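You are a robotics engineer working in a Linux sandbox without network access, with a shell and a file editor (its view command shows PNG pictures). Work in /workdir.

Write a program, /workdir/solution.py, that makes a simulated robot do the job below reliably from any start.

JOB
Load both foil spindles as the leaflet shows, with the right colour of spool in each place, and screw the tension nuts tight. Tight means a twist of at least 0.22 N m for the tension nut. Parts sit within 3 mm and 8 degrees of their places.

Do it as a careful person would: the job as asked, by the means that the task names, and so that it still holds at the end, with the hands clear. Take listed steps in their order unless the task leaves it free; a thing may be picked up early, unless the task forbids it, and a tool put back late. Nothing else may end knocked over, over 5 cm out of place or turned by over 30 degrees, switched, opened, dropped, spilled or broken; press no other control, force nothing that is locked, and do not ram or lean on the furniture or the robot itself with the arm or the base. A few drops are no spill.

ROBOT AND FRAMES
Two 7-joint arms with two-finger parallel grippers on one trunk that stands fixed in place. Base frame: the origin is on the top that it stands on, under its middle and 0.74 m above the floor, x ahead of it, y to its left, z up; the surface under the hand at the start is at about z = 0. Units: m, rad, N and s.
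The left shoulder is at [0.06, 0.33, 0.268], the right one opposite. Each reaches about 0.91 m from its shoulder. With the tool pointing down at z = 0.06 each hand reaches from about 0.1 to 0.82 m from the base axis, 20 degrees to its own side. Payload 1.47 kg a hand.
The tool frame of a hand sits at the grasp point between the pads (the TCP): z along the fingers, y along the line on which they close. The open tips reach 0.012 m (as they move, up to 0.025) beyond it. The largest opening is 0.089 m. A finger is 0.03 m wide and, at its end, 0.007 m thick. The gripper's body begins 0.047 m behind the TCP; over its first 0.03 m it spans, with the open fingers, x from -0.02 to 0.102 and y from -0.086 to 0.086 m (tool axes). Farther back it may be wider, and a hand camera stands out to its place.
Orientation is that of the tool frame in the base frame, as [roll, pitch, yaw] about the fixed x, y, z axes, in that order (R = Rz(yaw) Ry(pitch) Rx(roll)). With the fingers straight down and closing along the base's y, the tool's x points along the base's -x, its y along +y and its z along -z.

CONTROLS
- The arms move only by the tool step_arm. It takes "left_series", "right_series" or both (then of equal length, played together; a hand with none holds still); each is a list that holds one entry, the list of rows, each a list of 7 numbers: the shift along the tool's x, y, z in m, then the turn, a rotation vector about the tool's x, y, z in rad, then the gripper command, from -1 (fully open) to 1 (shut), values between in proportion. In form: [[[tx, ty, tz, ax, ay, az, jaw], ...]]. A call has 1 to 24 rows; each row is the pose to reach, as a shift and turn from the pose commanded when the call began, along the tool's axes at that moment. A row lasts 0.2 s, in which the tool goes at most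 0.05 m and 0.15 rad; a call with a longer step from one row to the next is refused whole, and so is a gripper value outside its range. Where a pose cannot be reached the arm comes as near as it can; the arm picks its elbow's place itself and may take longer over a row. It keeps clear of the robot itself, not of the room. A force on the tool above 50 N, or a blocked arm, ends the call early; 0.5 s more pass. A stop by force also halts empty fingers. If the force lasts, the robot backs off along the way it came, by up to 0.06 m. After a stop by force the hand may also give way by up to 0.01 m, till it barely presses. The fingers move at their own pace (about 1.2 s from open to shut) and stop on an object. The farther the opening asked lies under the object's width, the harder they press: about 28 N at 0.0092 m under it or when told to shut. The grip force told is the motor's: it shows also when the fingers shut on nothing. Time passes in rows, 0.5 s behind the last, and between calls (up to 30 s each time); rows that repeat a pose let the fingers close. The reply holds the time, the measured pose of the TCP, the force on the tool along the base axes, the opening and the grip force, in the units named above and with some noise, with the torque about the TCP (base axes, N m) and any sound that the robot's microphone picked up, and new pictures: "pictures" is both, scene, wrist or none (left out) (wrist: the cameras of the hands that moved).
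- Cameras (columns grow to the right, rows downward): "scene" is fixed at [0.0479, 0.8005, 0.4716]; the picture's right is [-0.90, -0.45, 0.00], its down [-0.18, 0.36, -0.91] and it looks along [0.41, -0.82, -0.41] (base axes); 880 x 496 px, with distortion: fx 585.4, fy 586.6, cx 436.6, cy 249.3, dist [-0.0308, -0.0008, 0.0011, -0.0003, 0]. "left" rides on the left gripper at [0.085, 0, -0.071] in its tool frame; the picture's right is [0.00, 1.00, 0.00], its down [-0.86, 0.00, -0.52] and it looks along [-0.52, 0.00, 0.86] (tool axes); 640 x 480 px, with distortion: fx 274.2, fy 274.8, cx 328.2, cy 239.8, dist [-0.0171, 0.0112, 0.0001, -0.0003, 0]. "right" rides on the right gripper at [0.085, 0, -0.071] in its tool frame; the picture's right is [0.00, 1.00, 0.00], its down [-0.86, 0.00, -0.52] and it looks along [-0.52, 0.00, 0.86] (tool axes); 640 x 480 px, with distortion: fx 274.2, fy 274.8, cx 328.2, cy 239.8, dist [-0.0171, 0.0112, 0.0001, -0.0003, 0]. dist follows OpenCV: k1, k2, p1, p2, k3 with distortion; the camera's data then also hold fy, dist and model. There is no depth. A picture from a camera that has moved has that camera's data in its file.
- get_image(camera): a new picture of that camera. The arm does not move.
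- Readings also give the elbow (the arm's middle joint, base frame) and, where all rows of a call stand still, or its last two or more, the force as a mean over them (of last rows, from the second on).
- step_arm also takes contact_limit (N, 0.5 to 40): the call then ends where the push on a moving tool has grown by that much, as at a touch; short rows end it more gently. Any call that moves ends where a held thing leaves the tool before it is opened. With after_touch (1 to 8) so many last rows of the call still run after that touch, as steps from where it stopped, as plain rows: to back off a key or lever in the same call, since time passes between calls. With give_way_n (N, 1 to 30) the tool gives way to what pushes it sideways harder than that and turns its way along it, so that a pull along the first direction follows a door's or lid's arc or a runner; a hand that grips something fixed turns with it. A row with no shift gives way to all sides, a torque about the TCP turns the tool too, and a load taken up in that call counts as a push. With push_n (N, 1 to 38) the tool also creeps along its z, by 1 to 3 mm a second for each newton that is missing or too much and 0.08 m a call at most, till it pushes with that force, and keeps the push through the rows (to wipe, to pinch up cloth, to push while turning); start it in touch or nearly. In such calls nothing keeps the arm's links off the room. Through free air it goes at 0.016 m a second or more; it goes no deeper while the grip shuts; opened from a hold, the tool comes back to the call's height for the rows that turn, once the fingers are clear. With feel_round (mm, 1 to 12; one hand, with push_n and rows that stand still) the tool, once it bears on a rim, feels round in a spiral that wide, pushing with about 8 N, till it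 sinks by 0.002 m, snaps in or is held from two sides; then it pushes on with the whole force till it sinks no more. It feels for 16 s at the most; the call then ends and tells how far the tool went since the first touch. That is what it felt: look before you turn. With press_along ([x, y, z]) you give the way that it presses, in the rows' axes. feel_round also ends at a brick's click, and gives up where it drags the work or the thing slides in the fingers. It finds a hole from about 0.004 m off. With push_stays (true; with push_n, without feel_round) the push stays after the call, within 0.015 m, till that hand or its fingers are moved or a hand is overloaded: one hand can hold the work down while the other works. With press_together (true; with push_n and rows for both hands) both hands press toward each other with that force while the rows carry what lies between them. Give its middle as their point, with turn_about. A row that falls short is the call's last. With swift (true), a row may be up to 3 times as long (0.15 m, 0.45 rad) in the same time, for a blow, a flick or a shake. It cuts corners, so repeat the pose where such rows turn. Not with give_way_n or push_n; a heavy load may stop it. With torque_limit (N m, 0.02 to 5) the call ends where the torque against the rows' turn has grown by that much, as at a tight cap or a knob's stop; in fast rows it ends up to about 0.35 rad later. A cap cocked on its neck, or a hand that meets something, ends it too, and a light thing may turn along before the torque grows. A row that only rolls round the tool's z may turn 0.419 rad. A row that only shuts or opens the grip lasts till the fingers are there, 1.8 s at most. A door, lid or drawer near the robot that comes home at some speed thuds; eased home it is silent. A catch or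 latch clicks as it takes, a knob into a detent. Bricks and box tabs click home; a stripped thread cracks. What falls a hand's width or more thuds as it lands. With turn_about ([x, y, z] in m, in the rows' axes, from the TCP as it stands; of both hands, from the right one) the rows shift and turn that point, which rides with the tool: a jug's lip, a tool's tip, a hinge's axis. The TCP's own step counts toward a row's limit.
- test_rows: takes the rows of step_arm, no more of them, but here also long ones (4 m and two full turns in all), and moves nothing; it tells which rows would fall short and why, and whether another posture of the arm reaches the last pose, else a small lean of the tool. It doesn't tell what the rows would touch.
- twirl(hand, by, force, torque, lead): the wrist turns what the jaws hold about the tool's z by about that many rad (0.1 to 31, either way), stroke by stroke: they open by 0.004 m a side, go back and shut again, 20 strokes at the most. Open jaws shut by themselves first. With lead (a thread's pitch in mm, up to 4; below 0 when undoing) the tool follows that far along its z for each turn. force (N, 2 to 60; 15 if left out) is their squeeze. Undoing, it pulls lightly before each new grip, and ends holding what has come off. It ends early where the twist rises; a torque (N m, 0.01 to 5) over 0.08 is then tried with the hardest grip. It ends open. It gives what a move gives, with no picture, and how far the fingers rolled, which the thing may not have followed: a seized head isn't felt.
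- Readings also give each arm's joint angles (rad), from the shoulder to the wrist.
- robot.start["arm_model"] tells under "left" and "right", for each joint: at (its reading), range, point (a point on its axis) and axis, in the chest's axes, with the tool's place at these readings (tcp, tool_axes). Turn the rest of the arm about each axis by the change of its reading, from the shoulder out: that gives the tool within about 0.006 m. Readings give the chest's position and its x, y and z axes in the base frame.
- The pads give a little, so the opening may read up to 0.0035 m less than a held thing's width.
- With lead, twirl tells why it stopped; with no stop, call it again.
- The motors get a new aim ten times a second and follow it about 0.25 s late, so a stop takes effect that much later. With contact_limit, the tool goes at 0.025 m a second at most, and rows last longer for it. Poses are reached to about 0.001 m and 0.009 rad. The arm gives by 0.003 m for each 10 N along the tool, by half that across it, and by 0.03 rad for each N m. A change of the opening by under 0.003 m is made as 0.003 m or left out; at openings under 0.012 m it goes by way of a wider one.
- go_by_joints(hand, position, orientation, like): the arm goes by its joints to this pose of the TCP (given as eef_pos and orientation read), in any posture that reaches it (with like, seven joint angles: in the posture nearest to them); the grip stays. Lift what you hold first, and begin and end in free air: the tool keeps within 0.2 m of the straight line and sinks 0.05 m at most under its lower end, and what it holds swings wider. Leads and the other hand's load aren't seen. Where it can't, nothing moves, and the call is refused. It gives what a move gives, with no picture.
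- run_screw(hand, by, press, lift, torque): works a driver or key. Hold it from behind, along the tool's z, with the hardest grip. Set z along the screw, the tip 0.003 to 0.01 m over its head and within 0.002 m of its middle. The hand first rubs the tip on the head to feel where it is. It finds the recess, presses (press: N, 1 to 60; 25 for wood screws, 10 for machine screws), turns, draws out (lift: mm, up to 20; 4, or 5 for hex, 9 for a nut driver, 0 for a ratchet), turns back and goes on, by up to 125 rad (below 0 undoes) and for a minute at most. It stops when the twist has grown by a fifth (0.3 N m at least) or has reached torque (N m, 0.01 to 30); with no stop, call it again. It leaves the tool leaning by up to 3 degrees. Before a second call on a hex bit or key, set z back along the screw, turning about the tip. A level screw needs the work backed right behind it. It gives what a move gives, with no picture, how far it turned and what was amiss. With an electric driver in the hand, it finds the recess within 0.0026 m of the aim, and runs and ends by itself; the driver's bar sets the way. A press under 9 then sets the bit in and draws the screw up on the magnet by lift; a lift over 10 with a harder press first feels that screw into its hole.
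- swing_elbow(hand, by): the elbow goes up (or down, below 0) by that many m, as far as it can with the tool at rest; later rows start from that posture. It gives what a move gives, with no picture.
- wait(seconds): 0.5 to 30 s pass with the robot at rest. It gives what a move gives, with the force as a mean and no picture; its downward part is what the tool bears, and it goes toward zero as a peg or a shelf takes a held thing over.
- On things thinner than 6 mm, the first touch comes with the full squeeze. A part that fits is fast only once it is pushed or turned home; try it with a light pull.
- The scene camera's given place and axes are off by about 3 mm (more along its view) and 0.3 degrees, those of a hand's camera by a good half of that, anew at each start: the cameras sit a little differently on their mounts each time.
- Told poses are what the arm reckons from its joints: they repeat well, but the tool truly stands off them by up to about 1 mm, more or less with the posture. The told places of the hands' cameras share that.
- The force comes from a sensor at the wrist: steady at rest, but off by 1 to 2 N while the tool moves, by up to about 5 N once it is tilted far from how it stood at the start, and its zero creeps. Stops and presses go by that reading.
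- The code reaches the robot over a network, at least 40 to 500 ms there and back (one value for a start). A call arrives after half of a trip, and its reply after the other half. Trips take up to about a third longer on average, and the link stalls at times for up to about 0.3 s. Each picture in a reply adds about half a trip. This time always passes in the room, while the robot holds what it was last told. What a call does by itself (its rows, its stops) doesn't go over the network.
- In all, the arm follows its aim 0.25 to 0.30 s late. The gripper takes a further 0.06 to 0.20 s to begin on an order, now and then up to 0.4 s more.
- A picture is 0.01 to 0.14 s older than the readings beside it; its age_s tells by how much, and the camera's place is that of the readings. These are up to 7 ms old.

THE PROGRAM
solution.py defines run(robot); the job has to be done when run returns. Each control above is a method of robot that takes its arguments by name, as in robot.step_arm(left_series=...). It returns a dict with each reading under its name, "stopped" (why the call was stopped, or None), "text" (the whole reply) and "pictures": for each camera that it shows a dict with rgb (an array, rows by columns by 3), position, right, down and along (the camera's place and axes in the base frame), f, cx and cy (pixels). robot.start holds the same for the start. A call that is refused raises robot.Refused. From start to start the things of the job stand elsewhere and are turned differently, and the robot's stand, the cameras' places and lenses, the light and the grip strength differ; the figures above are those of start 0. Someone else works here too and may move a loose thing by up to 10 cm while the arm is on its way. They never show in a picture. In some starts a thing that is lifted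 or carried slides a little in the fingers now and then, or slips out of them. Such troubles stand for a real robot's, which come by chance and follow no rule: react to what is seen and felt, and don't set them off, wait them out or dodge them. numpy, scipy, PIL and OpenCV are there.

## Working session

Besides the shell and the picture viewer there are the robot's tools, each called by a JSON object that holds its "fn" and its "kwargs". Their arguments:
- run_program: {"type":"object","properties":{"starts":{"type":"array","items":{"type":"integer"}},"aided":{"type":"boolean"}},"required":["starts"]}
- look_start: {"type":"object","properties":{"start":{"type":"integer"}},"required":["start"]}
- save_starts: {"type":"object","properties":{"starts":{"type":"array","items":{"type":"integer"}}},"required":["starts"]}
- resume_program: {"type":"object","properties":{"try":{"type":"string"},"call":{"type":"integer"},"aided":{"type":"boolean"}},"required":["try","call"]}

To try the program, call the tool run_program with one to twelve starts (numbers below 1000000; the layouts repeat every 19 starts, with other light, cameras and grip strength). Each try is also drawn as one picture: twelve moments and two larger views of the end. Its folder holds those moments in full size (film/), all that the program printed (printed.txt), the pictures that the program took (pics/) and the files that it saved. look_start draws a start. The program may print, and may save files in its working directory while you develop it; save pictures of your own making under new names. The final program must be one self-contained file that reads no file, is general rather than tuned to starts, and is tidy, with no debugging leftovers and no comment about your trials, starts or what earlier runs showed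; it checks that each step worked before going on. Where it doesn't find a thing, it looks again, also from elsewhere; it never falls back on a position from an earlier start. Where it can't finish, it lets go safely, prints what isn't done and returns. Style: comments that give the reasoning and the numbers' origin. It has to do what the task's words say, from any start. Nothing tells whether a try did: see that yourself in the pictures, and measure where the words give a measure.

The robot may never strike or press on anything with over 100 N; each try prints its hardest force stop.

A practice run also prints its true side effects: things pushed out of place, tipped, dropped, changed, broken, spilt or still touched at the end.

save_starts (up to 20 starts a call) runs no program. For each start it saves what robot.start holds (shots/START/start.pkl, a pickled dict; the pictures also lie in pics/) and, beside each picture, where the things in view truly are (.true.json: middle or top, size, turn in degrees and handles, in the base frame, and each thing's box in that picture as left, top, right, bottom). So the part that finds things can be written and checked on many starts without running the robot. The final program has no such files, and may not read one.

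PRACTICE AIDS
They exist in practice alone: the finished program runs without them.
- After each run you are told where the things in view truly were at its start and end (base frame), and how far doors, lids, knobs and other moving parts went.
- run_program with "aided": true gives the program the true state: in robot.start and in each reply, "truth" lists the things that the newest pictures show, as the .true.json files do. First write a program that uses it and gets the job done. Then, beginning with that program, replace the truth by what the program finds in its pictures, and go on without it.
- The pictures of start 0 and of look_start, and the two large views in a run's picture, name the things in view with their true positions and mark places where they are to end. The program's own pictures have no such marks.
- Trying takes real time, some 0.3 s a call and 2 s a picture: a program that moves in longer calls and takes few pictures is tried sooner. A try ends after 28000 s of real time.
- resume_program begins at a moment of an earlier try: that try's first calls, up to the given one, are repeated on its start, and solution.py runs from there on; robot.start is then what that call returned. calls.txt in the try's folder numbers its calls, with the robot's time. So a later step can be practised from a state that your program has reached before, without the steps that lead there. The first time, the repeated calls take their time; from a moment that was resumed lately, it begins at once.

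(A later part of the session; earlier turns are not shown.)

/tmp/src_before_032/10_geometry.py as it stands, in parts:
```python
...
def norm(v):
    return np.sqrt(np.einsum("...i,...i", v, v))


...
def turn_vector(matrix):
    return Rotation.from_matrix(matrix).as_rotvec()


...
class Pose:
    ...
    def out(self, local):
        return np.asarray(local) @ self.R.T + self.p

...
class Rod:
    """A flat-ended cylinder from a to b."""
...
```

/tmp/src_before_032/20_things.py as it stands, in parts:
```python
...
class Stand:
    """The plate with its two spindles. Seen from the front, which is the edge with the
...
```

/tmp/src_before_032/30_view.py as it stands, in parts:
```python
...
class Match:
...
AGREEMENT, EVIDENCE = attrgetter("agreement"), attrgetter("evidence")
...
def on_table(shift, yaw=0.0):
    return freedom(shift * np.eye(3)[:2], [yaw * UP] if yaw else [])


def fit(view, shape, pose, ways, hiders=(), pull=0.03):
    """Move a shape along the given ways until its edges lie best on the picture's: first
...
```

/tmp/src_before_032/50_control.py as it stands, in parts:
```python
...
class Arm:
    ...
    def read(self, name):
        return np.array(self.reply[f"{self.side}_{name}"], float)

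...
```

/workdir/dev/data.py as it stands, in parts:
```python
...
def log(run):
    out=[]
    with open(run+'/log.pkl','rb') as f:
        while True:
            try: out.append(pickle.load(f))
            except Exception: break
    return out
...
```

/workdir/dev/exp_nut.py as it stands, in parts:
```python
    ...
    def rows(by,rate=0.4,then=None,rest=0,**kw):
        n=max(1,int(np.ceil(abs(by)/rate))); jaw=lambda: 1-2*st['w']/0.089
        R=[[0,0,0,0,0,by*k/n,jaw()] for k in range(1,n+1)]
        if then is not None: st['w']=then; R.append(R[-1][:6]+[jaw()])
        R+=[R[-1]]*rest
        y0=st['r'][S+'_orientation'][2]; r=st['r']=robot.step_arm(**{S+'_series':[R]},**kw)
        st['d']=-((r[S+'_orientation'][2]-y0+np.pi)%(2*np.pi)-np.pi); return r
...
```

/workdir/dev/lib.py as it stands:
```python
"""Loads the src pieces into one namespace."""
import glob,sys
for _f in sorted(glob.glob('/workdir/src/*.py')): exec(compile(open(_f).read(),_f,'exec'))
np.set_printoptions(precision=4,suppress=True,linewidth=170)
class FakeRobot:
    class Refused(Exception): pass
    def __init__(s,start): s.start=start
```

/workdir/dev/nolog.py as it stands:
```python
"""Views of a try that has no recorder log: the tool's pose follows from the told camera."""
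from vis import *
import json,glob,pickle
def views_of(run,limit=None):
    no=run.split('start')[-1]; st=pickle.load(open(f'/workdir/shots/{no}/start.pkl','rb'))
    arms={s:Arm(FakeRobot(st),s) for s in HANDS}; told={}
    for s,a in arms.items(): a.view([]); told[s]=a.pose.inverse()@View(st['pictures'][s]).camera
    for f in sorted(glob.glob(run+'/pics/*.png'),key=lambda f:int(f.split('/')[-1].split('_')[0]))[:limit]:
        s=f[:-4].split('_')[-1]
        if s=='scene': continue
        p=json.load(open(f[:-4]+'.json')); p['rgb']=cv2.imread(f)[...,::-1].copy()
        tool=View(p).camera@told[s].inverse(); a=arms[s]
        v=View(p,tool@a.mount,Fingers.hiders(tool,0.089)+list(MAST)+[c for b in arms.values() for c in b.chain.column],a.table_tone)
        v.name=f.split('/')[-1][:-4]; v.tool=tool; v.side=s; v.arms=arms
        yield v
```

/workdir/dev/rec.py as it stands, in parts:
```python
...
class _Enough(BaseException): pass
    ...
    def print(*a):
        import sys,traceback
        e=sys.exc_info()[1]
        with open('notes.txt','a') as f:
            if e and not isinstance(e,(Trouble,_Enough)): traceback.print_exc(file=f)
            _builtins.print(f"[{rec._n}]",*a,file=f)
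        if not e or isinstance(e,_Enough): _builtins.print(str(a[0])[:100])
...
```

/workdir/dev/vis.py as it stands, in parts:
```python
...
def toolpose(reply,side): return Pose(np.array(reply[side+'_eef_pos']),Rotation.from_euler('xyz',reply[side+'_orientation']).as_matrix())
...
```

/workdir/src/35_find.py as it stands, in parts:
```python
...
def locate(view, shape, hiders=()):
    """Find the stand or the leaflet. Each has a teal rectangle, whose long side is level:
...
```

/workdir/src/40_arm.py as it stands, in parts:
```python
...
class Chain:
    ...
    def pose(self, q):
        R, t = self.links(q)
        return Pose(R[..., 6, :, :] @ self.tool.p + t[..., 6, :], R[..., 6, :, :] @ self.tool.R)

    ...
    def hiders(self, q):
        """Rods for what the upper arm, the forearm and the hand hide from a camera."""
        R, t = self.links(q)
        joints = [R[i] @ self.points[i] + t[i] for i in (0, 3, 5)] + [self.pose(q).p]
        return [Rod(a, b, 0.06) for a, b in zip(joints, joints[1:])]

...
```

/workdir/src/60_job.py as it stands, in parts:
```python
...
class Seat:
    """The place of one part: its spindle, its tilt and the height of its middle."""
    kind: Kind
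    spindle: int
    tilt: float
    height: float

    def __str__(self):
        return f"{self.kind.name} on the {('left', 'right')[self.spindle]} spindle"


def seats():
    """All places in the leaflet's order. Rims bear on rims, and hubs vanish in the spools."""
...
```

{"fn": "run_program", "kwargs": {"starts": [20,21,22,24,26,30], "aided": true}}

```text
start 20: the program ran to its end; ended at 1643 s after 650 calls; force stops 0; side effects: none; picture: runs/035_start20/film.png
truly, at the start (base frame, m): spindle stand middle [0.219, 0.065, 0.085], turned -158.0 degrees; wide foil spool middle [0.263, -0.205, 0.025], turned 15.0 degrees; double cone middle [0.319, 0.402, 0.017], turned 122.0 degrees; narrow foil spool middle [0.231, 0.342, 0.015], turned 119.0 degrees; end cone middle [0.209, 0.266, 0.011], turned -97.0 degrees; tension spring middle [0.316, 0.33, 0.01], turned 169.0 degrees; brake disc middle [0.424, -0.017, 0.005], turned 24.0 degrees; end cone middle [0.172, -0.123, 0.011], turned -82.0 degrees; narrow foil spool middle [0.361, -0.25, 0.015], turned -59.0 degrees; double cone middle [0.022, -0.12, 0.017], turned -119.0 degrees; wide foil spool middle [0.28, 0.218, 0.025], turned -172.0 degrees; end cone middle [0.039, -0.233, 0.011], turned -84.0 degrees; tension spring middle [0.253, -0.106, 0.01], turned 0.0 degrees; tension nut middle [0.199, 0.2, 0.008], turned 179.0 degrees; tension nut middle [0.184, -0.239, 0.008], turned -24.0 degrees; spindle leaflet middle [0.473, 0.325, 0.133], turned -93.0 degrees
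truly, at the end (base frame, m): spindle stand middle [0.219, 0.065, 0.085], turned -158.0 degrees; brake disc middle [0.161, 0.041, 0.021], turned -42.0 degrees; end cone middle [0.162, 0.042, 0.037], turned -135.0 degrees; wide foil spool middle [0.276, 0.088, 0.061], turned -15.0 degrees; double cone middle [0.162, 0.042, 0.071], turned -68.0 degrees; narrow foil spool middle [0.277, 0.087, 0.111], turned 104.0 degrees; end cone middle [0.136, 0.312, 0.011], turned -93.0 degrees; tension spring middle [0.315, 0.329, 0.01], turned 166.0 degrees; brake disc middle [0.276, 0.088, 0.021], turned 61.0 degrees; end cone middle [0.276, 0.087, 0.037], turned -53.0 degrees; narrow foil spool middle [0.162, 0.042, 0.051], turned 113.0 degrees; double cone middle [0.277, 0.088, 0.091], turned -163.0 degrees; wide foil spool middle [0.162, 0.041, 0.101], turned 128.0 degrees; end cone middle [0.277, 0.088, 0.125], turned 172.0 degrees; tension spring middle [0.253, -0.106, 0.01], turned 0.0 degrees; tension nut middle [0.199, 0.2, 0.008], turned 179.0 degrees





















Not done: putting the end cone on the right spindle; putting the tension spring on the left spindle;

start 21: the program ran to its end; ended at 1143 s after 547 calls; force stops 0; side effects: none; picture: runs/035_start21/film.png
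truly, at the start (base frame, m): spindle stand middle [0.444, -0.035, 0.085], turned -86.0 degrees; brake disc middle [0.361, 0.343, 0.005], turned -30.0 degrees; end cone middle [0.159, 0.043, 0.011], turned -55.0 degrees; wide foil spool middle [0.553, -0.209, 0.025], turned 108.0 degrees; double cone middle [0.291, 0.084, 0.017], turned -24.0 degrees; narrow foil spool middle [0.311, 0.211, 0.015], turned -163.0 degrees; end cone middle [0.217, 0.179, 0.011], turned -72.0 degrees; tension spring middle [0.416, 0.173, 0.01], turned 36.0 degrees; brake disc middle [0.325, 0.015, 0.005], turned -164.0 degrees; end cone middle [0.358, -0.284, 0.011], turned -9.0 degrees; narrow foil spool middle [0.429, -0.238, 0.015], turned -19.0 degrees; double cone middle [0.497, -0.325, 0.017], turned -152.0 degrees; wide foil spool middle [0.576, 0.052, 0.025], turned 17.0 degrees; end cone middle [0.241, -0.261, 0.011], turned -93.0 degrees; tension spring middle [0.203, -0.338, 0.01], turned -94.0 degrees; tension nut middle [0.257, 0.368, 0.008], turned 121.0 degrees
truly, at the end (base frame, m): spindle stand middle [0.444, -0.016, 0.085], turned -86.0 degrees; brake disc middle [0.439, 0.047, 0.021], turned -89.0 degrees; end cone middle [0.449, -0.078, 0.037], turned -64.0 degrees; wide foil spool middle [0.439, 0.047, 0.061], turned 154.0 degrees; double cone middle [0.448, -0.077, 0.071], turned -12.0 degrees; narrow foil spool middle [0.439, 0.046, 0.111], turned -176.0 degrees; end cone middle [0.449, -0.078, 0.125], turned -43.0 degrees; tension spring middle [0.449, -0.077, 0.146], turned 125.0 degrees; brake disc middle [0.448, -0.077, 0.021], turned 169.0 degrees; end cone middle [0.439, 0.046, 0.037], turned -1.0 degrees; narrow foil spool middle [0.449, -0.077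, 0.051], turned 11.0 degrees; double cone middle [0.439, 0.046, 0.091], turned -152.0 degrees; wide foil spool middle [0.448, -0.078, 0.101], turned 102.0 degrees; end cone middle [0.439, 0.047, 0.125], turned -48.0 degrees; tension spring middle [0.44, 0.046, 0.146], turned -94.0 degrees; tension nut middle [0.439, 0.046, 0.164], turned 118.0 degrees

























Both spindles are loaded and tight.

start 22: the program ran to its end; ended at 4001 s after 1485 calls; force stops 0; side effects: spindle spring1 on the floor; picture: runs/035_start22/film.png
truly, at the start (base frame, m): spindle stand middle [0.167, -0.144, 0.085], turned 8.0 degrees; brake disc middle [0.426, -0.142, 0.005], turned -164.0 degrees; end cone middle [0.144, -0.028, 0.011], turned -146.0 degrees; wide foil spool middle [0.507, -0.286, 0.025], turned -103.0 degrees; double cone middle [0.122, 0.094, 0.017], turned -81.0 degrees; narrow foil spool middle [0.304, 0.197, 0.015], turned 174.0 degrees; end cone middle [0.212, 0.214, 0.011], turned -114.0 degrees; tension spring middle [0.478, -0.077, 0.01], turned 52.0 degrees; brake disc middle [0.335, -0.495, 0.005], turned 18.0 degrees; end cone middle [0.276, -0.323, 0.011], turned -10.0 degrees; narrow foil spool middle [0.376, -0.39, 0.015], turned -41.0 degrees; double cone middle [0.414, -0.271, 0.017], turned 119.0 degrees; wide foil spool middle [0.328, 0.102, 0.025], turned -176.0 degrees; tension spring middle [0.518, -0.154, 0.01], turned 169.0 degrees; tension nut middle [0.285, 0.299, 0.008], turned 40.0 degrees; tension nut middle [0.255, -0.454, 0.008], turned -98.0 degrees
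truly, at the end (base frame, m): spindle stand middle [0.167, -0.144, 0.085], turned 8.0 degrees; wide foil spool middle [0.106, -0.153, 0.061], turned -173.0 degrees; narrow foil spool middle [0.105, -0.152, 0.111], turned 159.0 degrees; end cone middle [0.106, -0.152, 0.125], turned -69.0 degrees; tension spring middle [0.106, -0.151, 0.146], turned -34.0 degrees; brake disc middle [0.228, -0.136, 0.021], turned 80.0 degrees; narrow foil spool middle [0.229, -0.136, 0.051], turned -12.0 degrees; wide foil spool middle [0.228, -0.136, 0.101], turned 139.0 degrees; end cone middle [0.228, -0.136, 0.125], turned -140.0 degrees; tension nut middle [0.285, 0.299, 0.008], turned 40.0 degrees; tension nut middle [0.255, -0.454, 0.008], turned -98.0 degrees















cut off

start 24: the program ran to its end; ended at 1044 s after 523 calls; force stops 0; side effects: none; picture: runs/035_start24/film.png
truly, at the start (base frame, m): spindle stand middle [0.44, 0.099, 0.085], turned 166.0 degrees; brake disc middle [0.243, 0.242, 0.005], turned 143.0 degrees; end cone middle [0.227, 0.13, 0.011], turned -117.0 degrees; wide foil spool middle [0.459, -0.095, 0.025], turned 178.0 degrees; double cone middle [0.182, 0.381, 0.017], turned 78.0 degrees; narrow foil spool middle [0.36, 0.327, 0.015], turned -107.0 degrees; end cone middle [0.234, 0.463, 0.011], turned -119.0 degrees; tension spring middle [0.392, 0.451, 0.01], turned 169.0 degrees; brake disc middle [0.225, -0.25, 0.005], turned 136.0 degrees; end cone middle [0.211, 0.056, 0.011], turned -176.0 degrees; narrow foil spool middle [0.564, -0.12, 0.015], turned 89.0 degrees; wide foil spool middle [0.349, 0.238, 0.025], turned 146.0 degrees; tension spring middle [0.412, -0.038, 0.01], turned -8.0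 degrees; tension nut middle [0.304, 0.462, 0.008], turned -156.0 degrees; tension nut middle [0.335, -0.1, 0.008], turned 135.0 degrees; spindle leaflet middle [0.538, 0.459, 0.133], turned -91.0 degrees
truly, at the end (base frame, m): spindle stand middle [0.44, 0.099, 0.085], turned 166.0 degrees; brake disc middle [0.38, 0.114, 0.021], turned -166.0 degrees; end cone middle [0.5, 0.086, 0.037], turned -119.0 degrees; wide foil spool middle [0.5, 0.085, 0.061], turned -114.0 degrees; double cone middle [0.38, 0.114, 0.071], turned 99.0 degrees; narrow foil spool middle [0.501, 0.085, 0.111], turned -138.0 degrees; end cone middle [0.38, 0.114, 0.125], turned -23.0 degrees; tension spring middle [0.38, 0.114, 0.146], turned 125.0 degrees; brake disc middle [0.5, 0.085, 0.021], turned -163.0 degrees; end cone middle [0.379, 0.114, 0.037], turned 134.0 degrees; narrow foil spool middle [0.38, 0.114, 0.051], turned 73.0 degrees; double cone middle [0.501, 0.085, 0.091], turned 172.0 degrees; wide foil spool middle [0.38, 0.114, 0.101], turned 131.0 degrees; end cone middle [0.5, 0.085, 0.125], turned 20.0 degrees; tension spring middle [0.5, 0.085, 0.146], turned -37.0 degrees; tension nut middle [0.5, 0.085, 0.164], turned 115.0 degrees

















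Both spindles are loaded and tight.

start 26: the program ran to its end; ended at 1178 s after 567 calls; force stops 0; side effects: none; picture: runs/035_start26/film.png
truly, at the start (base frame, m): spindle stand middle [0.526, -0.144, 0.085], turned 71.0 degrees; brake disc middle [0.39, 0.317, 0.005], turned 65.0 degrees; end cone middle [0.367, -0.237, 0.011], turned -72.0 degrees; wide foil spool middle [0.276, -0.245, 0.025], turned 38.0 degrees; double cone middle [0.226, 0.158, 0.017], turned -74.0 degrees; narrow foil spool middle [0.362, 0.18, 0.015], turned -149.0 degrees; end cone middle [0.134, 0.233, 0.011], turned -115.0 degrees; tension spring middle [0.227, -0.028, 0.01], turned -49.0 degrees; brake disc middle [0.236, -0.318, 0.005], turned -1.0 degrees; end cone middle [0.348, -0.366, 0.011], turned -96.0 degrees; narrow foil spool middle [0.395, -0.463, 0.015], turned 80.0 degrees; double cone middle [0.109, -0.228, 0.017], turned 65.0 degrees; wide foil spool middle [0.342, 0.082, 0.025], turned 104.0 degrees; tension spring middle [0.092, -0.042, 0.01], turned 108.0 degrees; tension nut middle [0.209, 0.036, 0.008], turned 94.0 degrees; tension nut middle [0.236, -0.492, 0.008], turned 5.0 degrees
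truly, at the end (base frame, m): spindle stand middle [0.526, -0.144, 0.085], turned 71.0 degrees; brake disc middle [0.506, -0.202, 0.021], turned -60.0 degrees; end cone middle [0.546, -0.085, 0.037], turned -25.0 degrees; wide foil spool middle [0.506, -0.203, 0.061], turned 38.0 degrees; double cone middle [0.506, -0.203, 0.091], turned -165.0 degrees; narrow foil spool middle [0.506, -0.203, 0.111], turned -31.0 degrees; end cone middle [0.506, -0.203, 0.125], turned 155.0 degrees; tension spring middle [0.547, -0.085, 0.146], turned -92.0 degrees; brake disc middle [0.546, -0.085, 0.021], turned -121.0 degrees; end cone middle [0.506, -0.202, 0.037], turned -78.0 degrees; narrow foil spool middle [0.546, -0.085, 0.051], turned 177.0 degrees; double cone middle [0.547, -0.085, 0.071], turned -14.0 degrees; wide foil spool middle [0.547, -0.085, 0.101], turned 59.0 degrees; end cone middle [0.547, -0.085, 0.125], turned -90.0 degrees; tension spring middle [0.506, -0.203, 0.146], turned 61.0 degrees; tension nut middle [0.546, -0.085, 0.164], turned 144.0 degrees























Both spindles are loaded and tight.

start 30: the program ran to its end; ended at 2232 s after 1122 calls; force stops 0; side effects: none; picture: runs/035_start30/film.png
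truly, at the start (base frame, m): spindle stand middle [0.429, 0.107, 0.085], turned -94.0 degrees; brake disc middle [0.308, -0.08, 0.005], turned 177.0 degrees; end cone middle [0.341, 0.471, 0.011], turned 128.0 degrees; wide foil spool middle [0.48, -0.097, 0.025], turned -117.0 degrees; double cone middle [0.247, 0.223, 0.017], turned 144.0 degrees; narrow foil spool middle [0.439, 0.398, 0.015], turned -69.0 degrees; end cone middle [0.233, 0.37, 0.011], turned -79.0 degrees; tension spring middle [0.555, 0.154, 0.01], turned 22.0 degrees; brake disc middle [0.491, -0.225, 0.005], turned -92.0 degrees; end cone middle [0.367, -0.36, 0.011], turned 26.0 degrees; narrow foil spool middle [0.384, -0.214, 0.015], turned -42.0 degrees; double cone middle [0.191, 0.123, 0.017], turned -1.0 degrees; wide foil spool middle [0.389, 0.306, 0.025], turned -69.0 degrees; end cone middle [0.207, -0.27, 0.011], turned -124.0 degrees; tension spring middle [0.295, -0.203, 0.01], turned 139.0 degrees; tension nut middle [0.316, 0.283, 0.008], turned 171.0 degrees
truly, at the end (base frame, m): spindle stand middle [0.423, 0.1, 0.085], turned -96.0 degrees; brake disc middle [0.416, 0.038, 0.021], turned 63.0 degrees; end cone middle [0.43, 0.162, 0.037], turned 64.0 degrees; wide foil spool middle [0.431, 0.162, 0.061], turned -135.0 degrees; double cone middle [0.431, 0.162, 0.091], turned 111.0 degrees; narrow foil spool middle [0.43, 0.162, 0.111], turned -87.0 degrees; end cone middle [0.416, 0.038, 0.099], turned 146.0 degrees; tension spring middle [0.416, 0.038, 0.12], turned -29.0 degrees; brake disc middle [0.43, 0.162, 0.021], turned -61.0 degrees; end cone middle [0.416, 0.038, 0.037], turned -126.0 degrees; narrow foil spool middle [0.415, 0.038, 0.051], turned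 60.0 degrees; double cone middle [0.416, 0.038, 0.071], turned 9.0 degrees; wide foil spool middle [0.447, 0.076, 0.041], turned -37.0 degrees; end cone middle [0.43, 0.162, 0.125], turned 11.0 degrees; tension spring middle [0.43, 0.162, 0.146], turned -66.0 degrees; tension nut middle [0.316, 0.283, 0.008], turned 171.0 degrees




































Not done: putting the tension spring on the right spindle; putting the tension nut on the left spind
```

```bash
cd /workdir/runs; for s in 20 21 22; do echo == $s; sed 's/putting the //; s/ on the / /; s/ spindle:/:/; s/array//g' 035_start$s/notes.txt | uniq -c -f1 | cut -c6-170 | head -70; done
```

```text
== 20
 1 [76]  INJECT tip off end cone -0.0124 188.0
 1 [76] end cone left: the way down for the end cone is not free
 1 [142]  INJECT drop blue spool 1.2 True
 1 [145] blue spool right: the blue spool is not in the fingers
 1 [147]  DRAW blue spool [ 0.33  -0.212  0.015] 0 [ 0.061 -0.035  0.   ] 359.3
 1 [157]  DRAWN [(([ 0.39 , -0.247,  0.015]), 0)]
 1 [157] blue spool right: the blue spool had to be drawn into the open
 1 [182]  INJECT drop double cone 1.2 True
 1 [185] double cone left: the double cone is not in the fingers
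 1 [187]  DRAW double cone [0.358 0.35  0.017] 0 [-0.049  0.049  0.   ] 450.4
 1 [187] double cone left: no way to take the double cone
 1 [233] double cone right: the double cone needs another grip
 1 [293]  INJECT drop end cone 0.6 False
 1 [296] end cone left: the end cone is not in the fingers
 1 [298]  DRAW end cone [0.139 0.31  0.011] 180 [0.07 0.   0.  ] 716.8
 1 [298] end cone left: no way to take the end cone
 2 [307] end cone left: the end cone is not in the fingers
 1 [373] end cone right: the end cone is not in the fingers
 1 [375]  DRAW end cone [0.135 0.314 0.011] 180 [ 0.068 -0.018  0.   ] 924.0
 1 [375] end cone right: no way to take the end cone
 1 [385] end cone right: the left arm did not reach its posture
 1 [394] end cone right: the end cone is not in the fingers
 1 [394]  INJECT draw
 1 [400]  DRAW end cone [0.137 0.314 0.011] 180 [0.07 0.   0.  ] 988.3
 1 [400] end cone right: no way to take the end cone
 3 [421] end cone right: the end cone is not in the fingers
 1 [461]  DRAW end cone [0.136 0.315 0.011] 180 [ 0.068 -0.018  0.   ] 1147.4
 1 [461] end cone right: no way to take the end cone
 2 [473] end cone right: the end cone is not in the fingers
 1 [496] end cone right: the left arm did not reach its posture
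 1 [496]  INJECT draw
 1 [496]  DRAW end cone [0.137 0.313 0.011] 180 [0.07 0.   0.  ] 1236.0
 1 [496] end cone right: no way to take the end cone
 1 [511] end cone right: the end cone is not in the fingers
 3 [523] end cone right: the left arm did not reach its posture
 1 [539]  INJECT draw
 1 [539]  DRAW end cone [0.134 0.311 0.011] 180 [0.07 0.   0.  ] 1316.8
 1 [539] end cone right: no way to take the end cone
 1 [548] end cone right: the end cone is not in the fingers
 1 [553]  DRAW end cone [0.136 0.314 0.011] 180 [ 0.068 -0.018  0.   ] 1365.0
 1 [553] end cone right: no way to take the end cone
 1 [558]  DRAW end cone [0.134 0.315 0.011] 180 [ 0.068 -0.018  0.   ] 1389.0
 1 [558] end cone right: no way to take the end cone
 1 [560]  DRAW end cone [0.135 0.312 0.011] 180 [0.07 0.   0.  ] 1404.1
 1 [560] end cone right: no way to take the end cone
 1 [569] end cone right: the end cone is not in the fingers
 1 [572]  DRAW end cone [0.134 0.313 0.011] 180 [ 0.068 -0.018  0.   ] 1443.5
 1 [572] end cone right: no way to take the end cone
 2 [591] end cone right: the left arm did not reach its posture
 1 [605] end cone right: the end cone is not in the fingers
 1 [621]  DRAW end cone [0.133 0.315 0.011] 180 [ 0.068 -0.018  0.   ] 1556.1
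 1 [621] end cone right: no way to take the end cone
 2 [636] end cone right: the end cone is not in the fingers
 1 [650] Not done: end cone right spindle; putting the tension spring on the left spindle; putting the tension spring on the right spindle; putting the tension nut o
== 21
 1 [25]  INJECT tip off brake disc 0.0092 53.0
 1 [34] brake disc left: the brake disc is not to be seen in its place
 1 [44]  INJECT drop brake disc 1.2 True
 1 [47] brake disc right: the brake disc is not in the fingers
 1 [49]  DRAW brake disc [ 0.29  -0.091  0.005] 0 [-0.068 -0.018  0.   ] 107.4
 1 [59]  DRAWN [(([ 0.222, -0.108,  0.005]), 0)]
 1 [59] brake disc right: the brake disc had to be drawn into the open
 1 [85]  INJECT tip off end cone 0.0078 178.1
 1 [103]  INJECT drop end cone 1.0 True
 1 [106] end cone right: the end cone is not in the fingers
 1 [108]  DRAW end cone [0.206 0.061 0.011] 0 [-0.035 -0.061  0.   ] 229.9
 1 [118]  DRAWN [(([ 0.241, -0.26 ,  0.011]), 180), (([0.169, 0.001, 0.011]), 0), (([0.217, 0.18 , 0.011]), 180)]
 1 [118] end cone right: the end cone had to be drawn into the open
 1 [134]  INJECT draw
 1 [134]  DRAW gold spool [ 0.553 -0.208  0.025] 0 [ 0.068 -0.018  0.   ] 283.8
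 1 [150]  DRAWN [(([ 0.624, -0.225,  0.025]), 90)]
 1 [150] gold spool left: the gold spool had to be drawn into the open
 1 [153] gold spool left: the gold spool is not as it was seen before
 1 [209]  INJECT drop double cone 1.0 True
 1 [212] double cone right: the double cone is not in the fingers
 1 [214]  DRAW double cone [ 0.368 -0.064  0.019] 47 [-0.07  0.    0.  ] 436.1
 1 [232]  DRAWN [(([ 0.315, -0.064,  0.019]), 47)]
 1 [232] double cone right: the double cone had to be drawn into the open
 1 [261]  INJECT tip off red spool -0.0073 531.0
 1 [269]  INJECT draw
 1 [269]  DRAW silver spool [0.577 0.052 0.025] 0 [ 0.035 -0.061  0.   ] 551.6
 1 [280]  DRAWN [(([ 0.611, -0.009,  0.025]), 0)]
 1 [280] silver spool right: the silver spool had to be drawn into the open
 1 [296]  INJECT tip off silver spool 0.0093 608.1
 2 [304] silver spool right: the silver spool is not to be seen in its place
 1 [379]  INJECT draw
 1 [379]  DRAW tension spring [ 0.202 -0.338  0.01 ] 0 [0.061 0.035 0.   ] 775.5
 1 [389]  DRAWN [(([0.416, 0.174, 0.01 ]), 0), (([ 0.264, -0.302,  0.01 ]), 0)]
 1 [389] tension spring left: the tension spring had to be drawn into the open
 1 [397]  INJECT drop tension spring 1.2 True
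 1 [400] tension spring left: the tension spring is not in the fingers
 1 [402]  DRAW tension spring [0.244 0.094 0.01 ] 0 [-0.049  0.049  0.   ] 822.3
 1 [412]  DRAWN [(([ 0.264, -0.302,  0.01 ]), 0), (([0.195, 0.144, 0.01 ]), 0)]
 1 [412] tension spring left: the tension spring had to be drawn into the open
 1 [547] Both spindles are loaded and tight.
== 22
 1 [24]  INJECT tip off brake disc 0.0085 57.6
 1 [74] end cone right: the end cone is not as it was seen before
 1 [109]  INJECT tip off gold spool -0.0111 276.0
 1 [109] gold spool left: the way down for the gold spool is not free
 1 [130]  INJECT tip off blue spool -0.0153 324.4
 1 [130] blue spool right: the way down for the blue spool is not free
 1 [149]  INJECT tip off double cone -0.0124 366.4
 1 [149] double cone left: the way down for the double cone is not free
 1 [247]  INJECT draw
 1 [247]  DRAW tension spring [ 0.52  -0.156  0.01 ] 0 [-0.   -0.07  0.  ] 588.3
 1 [257]  DRAWN [(([ 0.479, -0.078,  0.01 ]), 0), (([ 0.516, -0.223,  0.01 ]), 0)]
 1 [257] tension spring left: the tension spring had to be drawn into the open
 1 [265] tension spring left: the tension spring is not in the fingers
 1 [279]  INJECT tip off tension spring -0.0153 662.7
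 1 [288] tension spring left: the tension spring is not to be seen in its place
 1 [357]  INJECT drop tension spring 1.0 True
 1 [360] tension spring right: the tension spring is not in the fingers
 1 [360]  INJECT draw
 1 [362]  DRAW tension spring [-0.108 -0.269  0.01 ] 0 [-0.061  0.035  0.   ] 865.4
 1 [372]  DRAWN []
 1 [372] tension spring right: the tension spring had to be drawn into the open
 6 [426] tension spring right: no tension spring is to be seen
 1 [659]  INJECT draw
 6 [709] tension spring right: no tension spring is to be seen
 1 [970]  INJECT draw
 4 [1024] tension spring right: no tension spring is to be seen
 1 [1181]  INJECT draw
 5 [1236] tension spring right: no tension spring is to be seen
 1 [1485] cut off
```

```bash
cd /workdir/runs; for s in 24 26 30; do echo == $s; sed 's/putting the //; s/ on the / /; s/ spindle:/:/; s/array//g' 035_start$s/notes.txt | grep -v 'had to be drawn' | uniq -c -f1 | cut -c6-130 | head -62; done
```

```text
== 24
 1 [51] brake disc left: the brake disc is not to be seen in its place
 1 [68]  INJECT tip off brake disc -0.012 149.6
 1 [68] brake disc right: the way down for the brake disc is not free
 1 [91]  INJECT tip off end cone 0.0139 185.3
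 1 [91] end cone left: the way down for the end cone is not free
 1 [127]  INJECT drop gold spool 1.2 True
 1 [130] gold spool left: the gold spool is not in the fingers
 1 [132]  DRAW gold spool [ 0.406 -0.198  0.025] 90 [ 0.018 -0.068  0.   ] 259.6
 1 [142]  DRAWN [(([ 0.425, -0.266,  0.025]), 90)]
 1 [207]  INJECT drop double cone 0.6 False
 1 [210] double cone right: the double cone is not in the fingers
 1 [212]  DRAW double cone [0.188 0.382 0.017] 0 [ 0.049 -0.049  0.   ] 411.5
 1 [222]  DRAWN [(([0.238, 0.332, 0.017]), 0)]
 1 [222]  INJECT draw
 1 [222]  DRAW double cone [0.238 0.332 0.017] 0 [-0.018 -0.068  0.   ] 431.4
 1 [232]  DRAWN [(([0.22 , 0.265, 0.017]), 0)]
 1 [289] end cone left: the way down for the end cone is not free
 1 [307]  INJECT drop end cone 0.6 True
 1 [310] end cone right: the end cone is not in the fingers
 1 [312]  DRAW end cone [0.208 0.548 0.011] 0 [-0.068  0.018  0.   ] 592.3
 1 [323]  DRAWN [(([0.139, 0.565, 0.011]), 0)]
 1 [338] end cone right: the end cone needs another grip
 2 [346] end cone right: the end cone is not as it was seen before
 1 [350]  INJECT draw
 1 [350]  DRAW end cone [ 0.274 -0.014  0.021] 92 [-0.07  0.    0.  ] 672.7
 1 [361]  DRAWN [(([ 0.203, -0.017,  0.021]), 92)]
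 1 [375] end cone right: the end cone needs another grip
 1 [523] Both spindles are loaded and tight.
== 26
 1 [19] brake disc left: the brake disc is no longer between the fingers
 1 [21] brake disc left: the brake disc is not as it was seen before
 1 [21]  INJECT draw
 1 [21]  DRAW brake disc [0.337 0.27  0.005] 0 [-0.035  0.061  0.   ] 43.3
 1 [30]  DRAWN [(([ 0.236, -0.319,  0.005]), 0), (([0.33 , 0.284, 0.005]), 0)]
 1 [38]  INJECT tip off brake disc 0.0146 78.8
 1 [38] brake disc left: the way down for the brake disc is not free
 1 [123]  INJECT drop gold spool 0.6 False
 1 [126] gold spool left: the gold spool is not in the fingers
 1 [131]  DRAW gold spool [ 0.276 -0.244  0.025] 0 [ 0.018 -0.068  0.   ] 254.2
 1 [141]  DRAWN [(([ 0.293, -0.313,  0.025]), 0)]
 1 [163]  INJECT drop blue spool 1.2 True
 1 [166] blue spool right: the blue spool is not in the fingers
 1 [168]  DRAW blue spool [ 0.461 -0.432  0.015] 0 [-0.   -0.07  0.  ] 326.4
 1 [178]  DRAWN [(([ 0.462, -0.502,  0.015]), 0)]
 1 [227]  INJECT drop double cone 0.6 False
 1 [230] double cone right: the double cone is not in the fingers
 1 [235]  DRAW double cone [-0.001 -0.146  0.017] 0 [-0.061 -0.035  0.   ] 456.7
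 1 [252]  DRAWN [(([-0.063, -0.182,  0.017]), 0)]
 1 [285]  INJECT drop red spool 1.2 True
 1 [288] red spool left: the red spool is not in the fingers
 1 [302]  DRAW red spool [0.238 0.45  0.025] 90 [ 0.018 -0.068  0.   ] 599.8
 1 [312]  DRAWN [(([0.256, 0.385, 0.025]), 90)]
 1 [312]  DRAW red spool [0.256 0.385 0.025] 90 [ 0.049 -0.049  0.   ] 619.3
 1 [322]  DRAWN [(([0.293, 0.356, 0.025]), 90)]
 1 [324] red spool left: the red spool is not as it was seen before
 1 [373]  INJECT tip off end cone -0.0106 734.8
 1 [380] end cone left: the end cone sticks 11 mm over its seat
 1 [382] end cone left: the end cone has turned in the fingers
 1 [388] end cone left: the end cone needs another grip
 1 [432]  INJECT tip off tension spring 0.0088 863.9
 1 [439]  INJECT draw
 1 [439]  DRAW tension spring [ 0.227 -0.028  0.01 ] 0 [ 0.018 -0.068  0.   ] 886.9
 1 [450]  DRAWN [(([ 0.244, -0.096,  0.01 ]), 0)]
 1 [567] Both spindles are loaded and tight.
== 30
 1 [28]  INJECT drop brake disc 1.2 True
 1 [31] brake disc left: the brake disc is not in the fingers
 1 [33]  DRAW brake disc [ 0.493 -0.224  0.005] 0 [ 0.061 -0.035  0.   ] 68.3
 1 [48]  DRAWN [(([ 0.452, -0.046,  0.005]), 0), (([ 0.551, -0.259,  0.005]), 0)]
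 1 [83] brake disc right: the brake disc needs another grip
 1 [83]  INJECT draw
 1 [83]  DRAW brake disc [ 0.272 -0.104  0.005] 0 [-0.049  0.049  0.   ] 165.8
 1 [93]  DRAWN [(([ 0.223, -0.058,  0.005]), 0)]
 1 [110] brake disc right: the brake disc is not to be seen in its place
 1 [176]  INJECT draw
 1 [176]  DRAW blue spool [ 0.384 -0.213  0.015] 0 [0.07 0.   0.  ] 346.6
 1 [187]  DRAWN [(([ 0.454, -0.214,  0.015]), 0)]
 1 [187]  INJECT draw
 1 [187]  DRAW blue spool [ 0.454 -0.214  0.015] 0 [ 0.068 -0.018  0.   ] 367.5
 1 [197]  DRAWN [(([ 0.522, -0.232,  0.015]), 0)]
 1 [269]  INJECT tip off red spool -0.0145 521.3
 1 [269] red spool left: the way down for the red spool is not free
 1 [288]  INJECT tip off silver spool 0.0155 553.3
 1 [350]  INJECT drop tension spring 1.2 True
 1 [353] tension spring left: the tension spring is not in the fingers
 1 [361]  DRAW tension spring [ 0.343 -0.249  0.01 ] 0 [0.035 0.061 0.   ] 691.8
 1 [371]  DRAWN [(([0.556, 0.155, 0.01 ]), 0), (([ 0.378, -0.186,  0.01 ]), 0)]
 1 [381]  INJECT tip off tension spring 0.0092 729.8
 1 [410] tension spring right: the tension spring is not to be seen in its place
 1 [420] tension spring right: the left arm did not reach its posture
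 1 [476] tension spring right: no tension spring is to be seen
 2 [481] tension spring right: the tension spring is not as it was seen before
 2 [539] tension spring right: no tension spring is to be seen
 1 [599]  INJECT draw
 8 [652] tension spring right: no tension spring is to be seen
 1 [1080]  DRAW tension spring [0.417 0.038 0.122] 0 [-0.   -0.07  0.  ] 2161.6
 1 Traceback (most recent call last):
 1   File "solution.py", line 2037, in persist
 2     step(*args)
 1   File "solution.py", line 1943, in load
 2     self.fetch(seat)
 1   File "solution.py", line 2090, in _fetch2
 1     return _fetch(self, seat)
 1   File "solution.py", line 1933, in fetch
 2     self.draw_out(parts[-1])
 1   File "solution.py", line 2093, in _draw2
 1     _draw(self, part)
 1     ~~~~~^^^^^^^^^^^^
 1   File "solution.py", line 1786, in draw_out
 1     approach = self.plan_pinch(part, shift)
 1   File "solution.py", line 1715, in plan_pinch
 1     for (top, low), _ in (self.path(held, place) for place in places)]
 1         ^^^^^^^^^^
 1 ValueError: too many values to unpack (expected 2)
 1 [1080] tension spring right: too many values to unpack (expected 2)
 1 [1083]  DRAW tension spring [0.417 0.038 0.122] 0 [-0.   -0.07  0.  ] 2166.5
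 1 Traceback (most recent call last):
 1   File "solution.py", line 2037, in persist
 2     step(*args)
 1   File "solution.py", line 1943, in load
 2     self.fetch(seat)
 1   File "solution.py", line 2090, in _fetch2
 1     return _fetch(self, seat)
 1   File "solution.py", line 1933, in fetch
 2     self.draw_out(parts[-1])
 1   File "solution.py", line 2093, in _draw2
 1     _draw(self, part)
```

```bash
cd /workdir/dev; ls show*.py 2>/dev/null; cat > show2.py <<'E'
import sys,data,numpy as np
from vis import *
run,a,b=sys.argv[1],int(sys.argv[2]),int(sys.argv[3]); L=data.log('/workdir/runs/'+run)
for n in range(a,b+1):
    name,kw,r=L[n]; side=kw.get('hand') or ('left' if 'left_series' in kw else 'right')
    if 'refused' in r: print(n,name,side,'REFUSED',r['refused'][:150]); continue
    T=toolpose(r,side); rows=(kw.get(side+'_series') or [[]])[0]
    print(n,name[:4],side[0],len(rows),np.round(rows[-1][:3],4) if rows else '',{k:v for k,v in kw.items() if k in('contact_limit','pictures','push_n')},T.p.round(4),'lean',round(np.degrees(np.arcsin(T.R[2,0]))),'w',r[side+'_gripper_width'],'F',np.round(r[side+'_contact_force']),(r['stopped'] or '')[:60], [l[:140] for l in r['text'].split('\n') if 'short' in l or 'clear' in l or 'sound' in l][:2])
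E
python3 show2.py 035_start20 298 320; python3 show2.py 035_start30 287 300
```

```text
show.py
298 step l 1 [0. 0. 0.] {'pictures': 'wrist'} [ 0.1783 -0.0165  0.3402] lean 9 w 0.0597 F [ 1. -0.  0.]  []
299 go_b l 0  {} [0.3309 0.0673 0.3398] lean 16 w 0.0597 F [ 1. -1. -0.]  []
300 step l 1 [0. 0. 0.] {'pictures': 'wrist'} [0.331  0.0673 0.3398] lean 16 w 0.0597 F [ 1. -1. -0.]  []
301 go_b l 0  {} [0.1738 0.3003 0.0984] lean 58 w 0.0597 F [ 1. -1. -0.]  []
302 step l 1 [0. 0. 0.] {'pictures': 'wrist'} [0.174  0.3003 0.0984] lean 58 w 0.0597 F [ 0. -1. -0.]  []
303 step l 1 [0.0011 0.0012 0.0019] {} [0.1722 0.3019 0.0986] lean 58 w 0.0597 F [ 1. -1. -0.]  []
304 step l 14 [-0.0376 -0.      0.053 ] {'contact_limit': 5, 'pictures': 'wrist'} [0.1599 0.3056 0.0699] lean 58 w 0.0597 F [ 0. -0. -0.]  ["left hand out of reach, approached as far as the arm can: row 8 (row 8: the arm would meet the robot's body; short by 0.006 m and 0.0 rad)"]
305 step l 1 [0. 0. 0.] {} [0.1654 0.3053 0.0704] lean 58 w 0.0 F [ 9.  2. -0.]  []
306 step l 1 [0. 0. 0.] {} [0.1656 0.3051 0.0703] lean 58 w 0.0605 F [ 0. -1. -0.]  []
307 step l 4 [ 0.0376 -0.     -0.053 ] {} [0.1821 0.2994 0.1243] lean 58 w 0.0605 F [ 0. -0. -0.]  ["left hand out of reach, approached as far as the arm can: row 4 (row 4: the arm would meet the robot's body; short by 0.006 m and 0.0 rad)"]
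308 go_b l 0  {} [0.1977 0.3711 0.0847] lean 12 w 0.0605 F [ 0. -1. -0.]  []
309 go_b l 0  {} [0.2267 0.5009 0.364 ] lean 0 w 0.0605 F [ 0. -1. -0.]  []
310 go_b r 0  {} [ 0.4108 -0.2086  0.4125] lean -3 w 0.0597 F [-0.  0.  0.]  []
311 go_b r 0  {} [0.1626 0.1808 0.3401] lean 6 w 0.0597 F [0. 0. 0.]  []
312 step r 1 [0. 0. 0.] {'pictures': 'wrist'} [0.1635 0.1806 0.3402] lean 7 w 0.0597 F [ 0. -0.  0.]  []
313 go_b r 0  {} [ 0.4116 -0.213   0.4127] lean -2 w 0.0597 F [-0.  0.  0.]  []
314 go_b r 0  {} [ 0.2017 -0.4747  0.4447] lean 0 w 0.0597 F [ 0. -0.  0.]  []
315 go_b l 0  {} [0.257  0.5156 0.3756] lean 25 w 0.0605 F [ 0. -0. -0.]  []
316 go_b l 0  {} [0.2669 0.5136 0.3395] lean 18 w 0.0605 F [ 1. -0. -0.]  []
317 step l 1 [0. 0. 0.] {'pictures': 'wrist'} [0.2667 0.5136 0.34  ] lean 18 w 0.0605 F [ 0. -0. -0.]  []
318 go_b l 0  {} [0.2442 0.4971 0.3784] lean 4 w 0.0605 F [ 0. -0. -0.]  []
319 go_b l 0  {} [0.2262 0.5011 0.3641] lean 0 w 0.0605 F [ 1. -0. -0.]  []
320 go_b r 0  {} [ 0.2116 -0.0517  0.3399] lean 4 w 0.0597 F [-0. -0.  0.]  []
287 go_b l 0  {} [0.4656 0.0883 0.2326] lean 40 w 0.0497 F [ 0.  0. -0.]  []
288 step l 1 [0. 0. 0.] {'pictures': 'wrist'} [0.4653 0.0874 0.2331] lean 40 w 0.0497 F [ 1.  0. -0.]  []
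289 step l 4 [-0.0121 -0.0013  0.0604] {} [0.4517 0.0715 0.1814] lean 39 w 0.0492 F [8. 9. 3.]  []
290 step l 1 [0.0045 0.0001 0.0077] {} [0.4433 0.0638 0.1774] lean 40 w 0.0492 F [6. 7. 2.]  []
291 step l 13 [-0.0193 -0.      0.023 ] {'contact_limit': 8} [0.4439 0.0636 0.1474] lean 40 w 0.0488 F [6. 5. 2.]  []
292 step l 5 [-0.0141 -0.      0.0169] {'contact_limit': 8} [0.4438 0.0639 0.1347] lean 40 w 0.0488 F [ 1.  2. -0.] stopped in row 5 (left hand): the force on the tool changed  []
293 step l 2 [0. 0. 0.] {'push_n': 6} [0.445  0.0716 0.1293] lean 41 w 0.0492 F [1. 1. 1.] stopped in row 2 (left hand): it sank and bears again, or is []
294 step l 3 [-0.0036  0.0001  0.004 ] {'contact_limit': 8} [0.4465 0.0728 0.1259] lean 41 w 0.0492 F [1. 2. 4.]  []
295 step l 1 [0. 0. 0.] {'pictures': 'wrist'} [0.4466 0.0727 0.126 ] lean 41 w 0.0492 F [1. 2. 4.]  []
296 step l 1 [0. 0. 0.] {'pictures': 'wrist'} [0.4466 0.0728 0.126 ] lean 41 w 0.0676 F [1. 0. 0.]  []
297 step l 2 [ 0.0403 -0.0006 -0.0458] {} [0.4448 0.0715 0.1853] lean 41 w 0.0676 F [0. 1. 0.]  []
298 go_b l 0  {} [0.393  0.4533 0.3446] lean 11 w 0.0676 F [ 0. -0.  0.]  []
299 go_b l 0  {} [0.082  0.5275 0.446 ] lean 0 w 0.0676 F [ 0. -1.  0.]  []
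300 go_b l 0  {} [0.0541 0.5338 0.4439] lean 0 w 0.0676 F [-0. -1.  0.]  []
```

```bash
cd /workdir/dev; grep -l "fit_on_spindle\|accept" *.py; head -c 1500 ../runs/031_start494391/calls.txt; ls -d ../runs/*/log.pkl | sed 's/.*runs.//; s/.log.pkl//' | tr '\n' ' '
```

```text
solution_v025.py
solution_v028.py
solution_v030.py
t22.py
1 5.2 s go_by_joints
2 8.8 s go_by_joints
3 9.9 s step_arm
4 12.8 s go_by_joints
5 13.8 s step_arm
6 17.0 s go_by_joints
7 18.1 s step_arm
8 21.9 s go_by_joints
9 24.4 s go_by_joints
10 25.4 s step_arm
11 28.7 s go_by_joints
12 30.7 s go_by_joints
13 32.5 s go_by_joints
14 35.8 s go_by_joints
15 37.6 s go_by_joints
16 38.7 s go_by_joints
17 44.0 s go_by_joints
18 45.9 s go_by_joints
19 47.9 s go_by_joints
20 49.8 s go_by_joints
21 51.0 s go_by_joints
22 52.0 s step_arm
23 54.0 s step_arm
24 57.4 s step_arm
25 59.2 s step_arm
26 60.8 s step_arm
27 62.6 s go_by_joints
28 63.8 s go_by_joints
29 65.2 s go_by_joints
30 66.3 s go_by_joints
31 67.3 s step_arm
32 69.0 s step_arm
33 69.9 s step_arm
34 73.3 s step_arm
35 78.5 s step_arm
36 80.0 s step_arm
37 81.7 s step_arm
38 84.8 s go_by_joints
39 87.2 s go_by_joints
40 88.7 s go_by_joints
41 91.2 s go_by_joints
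42 93.4 s go_by_joints
43 95.0 s go_by_joints
44 96.8 s go_by_joints
45 98.5 s go_by_joints
46 99.5 s step_arm
47 101.0 s step_arm
48 104.4 s step_arm
49 106.6 s step_arm
50 108.2 s step_arm
51 110.2 s go_by_joints
52 112.4 s go_by_joints
53 113.5 s go_by_joints
54 114.5 s step_arm
55 116.9 s step_arm
56 117.9 s step_arm
57 121.3 s step_arm
58 126.5 s step_arm
59 127.9 s step_arm
60 129.7 s step_arm
61 133.1 s go_by_joints
62 135.4 s go_by_joints
63 138.3 s go_by_joints
64 140.0 s go_by_joints
65 141.1 s go_by_joints
66 144.3 s go_by_joints
67 146.7 s go_by_joints
68 148.6 s go_by_joints
69 150.4 s step_arm
70 152.0 s step_ar010_start20 010_start22 010_start29 010_start33 011_start21 011_start23 011_start24 011_start25 011_start26 011_start27 011_start28 011_start31 011_start32 011_start34 011_start37 011_start38 012_start30 012_start35 012_start36 012_start39 012_start41 012_start43 012_start44 012_start48 012_start49 012_start54 013_start57 013_start61 013_start66 013_start69 014_start57 014_start61 014_start66 014_start69 015_start76 015_start77 015_start78 015_start85 015_start86 015_start93 018_start102 018_start105 018_start109 018_start112 018_start95 018_start96 018_start98 018_start99 019_start116 019_start119 019_start120 019_start122 019_start123 019_start125 019_start126 019_start127 019_start129 019_start130 019_start132 020_start135 020_start138 020_start139 020_start145 020_start146 020_start148 021_start135 021_start138 021_start139 021_start145 021_start146 021_start148 022_start135 022_start139 022_start145 022_start146 022_start149 022_start151 022_start156 022_start161 023_start152 023_start153 023_start155 023_start156 023_start159 023_start162 023_start166 023_start169 029_start183799 035_start20 035_start21 035_start22 035_start24 035_start26 035_start30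 
```

```bash
cd /workdir/dev; cat > t97.py <<'E'
"""Collect the after-release views of unaided runs: (run, picture name, seat index, stand pose)."""
import os; os.environ['OMP_NUM_THREADS']='1'
from nolog import *
import sys
runs=sorted(glob.glob('/workdir/runs/028_*')+glob.glob('/workdir/runs/03[01]_*'))[int(sys.argv[1])::2]
S=list(seats()); out=[]
for run in runs:
    if 'Both spindles' not in open(run+'/printed.txt').read(): continue
    stand=Match(None); prev=None; rows=[]
    for k,v in enumerate(views_of(run)):
        if k<9:
            m=locate(v,Stand); stand=max(stand,m,key=EVIDENCE); continue
        if prev is not None and v.side==prev.side and prev.tool.p[2]>0.17 and v.tool.p[2]<prev.tool.p[2]-0.015 and norm(turn_vector(prev.tool.R.T@v.tool.R))<0.06 and norm((v.tool.p-prev.tool.p)[:2])<0.06:
            prev.hiders.append(Rod(*prev.tool.out([[0,0,0],[0,0,0.05]]),0.03))
            m=fit(prev,Stand,stand.pose,on_table(0.008,0.03))
            if m.score<=0.3: m=locate(prev,Stand)
            if m.score>0.3 and m.seen>0.25: stand=m
            d=norm((stand.pose.out(Stand.FEET)-v.tool.out([0,0,0.02]))[:,:2])
            if d.min()<0.02: rows.append((int(d.argmin()),v,stand.pose,prev))
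        prev=v
    if [r[0] for r in rows]==[0,1]*8:
        for i,(sp,v,st,pv) in enumerate(rows):
            for w in (v,pv): w.rgb=w.rgb.astype(np.uint8); w.fields={}; w.masks={}; w.arms=None; w.__dict__.pop('tones',0); w.__dict__.pop('colour',0)
            out.append((run,i,v,st,pv))
    else: print(run,[r[0] for r in rows])
pickle.dump(out,open(f'/tmp/rel{sys.argv[1]}.pkl','wb')); print(len(out))
E
(timeout 570 python3 t97.py 0 > /tmp/o0 2>&1 &) ; timeout 570 python3 t97.py 1 > /tmp/o1 2>&1; sleep 10; cat /tmp/o0 /tmp/o1; ls -la /tmp/rel*; free -g
```

```text
/workdir/runs/028_start166570 [1, 0, 1, 0, 1, 0, 1, 0, 1, 0, 1, 0, 1, 0, 1]
/workdir/runs/028_start482209 [1, 0, 1, 0, 1, 0, 1, 0, 1, 0, 0, 1, 0, 1]
/workdir/runs/028_start509197 [1, 0, 1, 0, 1, 0, 1, 0, 1, 0, 1, 0, 1, 0, 1]
/workdir/runs/028_start738653 [1, 0, 1, 0, 1, 0, 1, 0, 1, 0, 1, 0, 1, 0, 1]
/workdir/runs/030_start273898 [1, 0, 1, 0, 1, 0, 1, 0, 1, 0, 1, 0, 1, 0, 1]
/workdir/runs/030_start586345 [1, 0, 1, 0, 1, 0, 1, 0, 1, 0, 1, 0, 1, 0, 1]
/workdir/runs/030_start683832 [1, 0, 1, 0, 1, 0, 1, 0, 1, 0, 1, 0, 1, 0, 1]
/workdir/runs/030_start83450 [1, 0, 1, 0, 1, 0, 1, 0, 1, 1, 0, 1, 0, 1]
/workdir/runs/031_start112146 [1, 0, 1, 0, 1, 0, 1, 0, 1, 0, 1, 0, 1, 0, 1]
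/workdir/runs/031_start210168 [1, 0, 1, 0, 1, 0, 1, 0, 1, 0, 1, 0, 1, 0, 1]
/workdir/runs/031_start395746 [1, 0, 1, 0, 1, 0, 1, 0, 1, 0, 1, 0, 1, 0, 1]
80
/workdir/runs/028_start225221 [1, 0, 1, 0, 1, 0, 1, 0, 1, 1, 0, 1, 0, 1]
/workdir/runs/028_start4115 [1, 0, 1, 0, 1, 0, 1, 0, 1, 0, 0, 1, 0, 1]
/workdir/runs/028_start489083 [1, 0, 1, 0, 1, 0, 1, 0, 1, 0, 1, 0, 1, 0, 1]
/workdir/runs/028_start721099 [1, 0, 1, 0, 1, 0, 1, 0, 1, 0, 1, 0, 1, 0, 1]
/workdir/runs/028_start91476 [1, 0, 1, 0, 1, 0, 1, 0, 1, 0, 0, 1, 0, 1]
/workdir/runs/030_start183799 [1, 0, 1, 0, 1, 0, 1, 0, 1, 0, 1, 0, 1, 0, 1]
/workdir/runs/030_start479575 [1, 0, 1, 0, 1, 0, 1, 0, 1, 0, 1, 0, 1, 0, 1]
/workdir/runs/030_start632921 [1, 0, 1, 0, 1, 0, 1, 0, 1, 0, 1, 0, 1, 0, 1]
/workdir/runs/030_start816683 [1, 0, 1, 0, 1, 0, 1, 0, 1, 0, 1, 0, 1, 0, 1]
/workdir/runs/030_start90390 [0, 1, 0, 1, 0, 1, 0, 1, 0, 1, 0, 1, 0, 0, 1]
/workdir/runs/031_start198952 [1, 0, 1, 0, 1, 0, 1, 0, 1, 0, 0, 1, 0, 1]
/workdir/runs/031_start237725 [1, 0, 1, 0, 1, 0, 1, 0, 1, 0, 1, 0, 1, 0, 1]
/workdir/runs/031_start397699 [1, 0, 1, 0, 1, 0, 1, 0, 1, 0, 0, 1, 0, 1]
/workdir/runs/031_start486341 [1, 0, 1, 0, 1, 0, 1, 0, 1, 0, 1, 0, 1, 0, 1]
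/workdir/runs/031_start598238 [1, 0, 1, 0, 1, 0, 1, 0, 1, 0, 0, 1, 0, 1]
32
-rw-r--r-- 1 agent agent 147760090 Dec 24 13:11 /tmp/rel0.pkl
-rw-r--r-- 1 agent agent  59104234 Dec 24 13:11 /tmp/rel1.pkl
               total        used        free      shared  buff/cache   available
Mem:               3           0           2           0           1           3
Swap:              0           0           0
```

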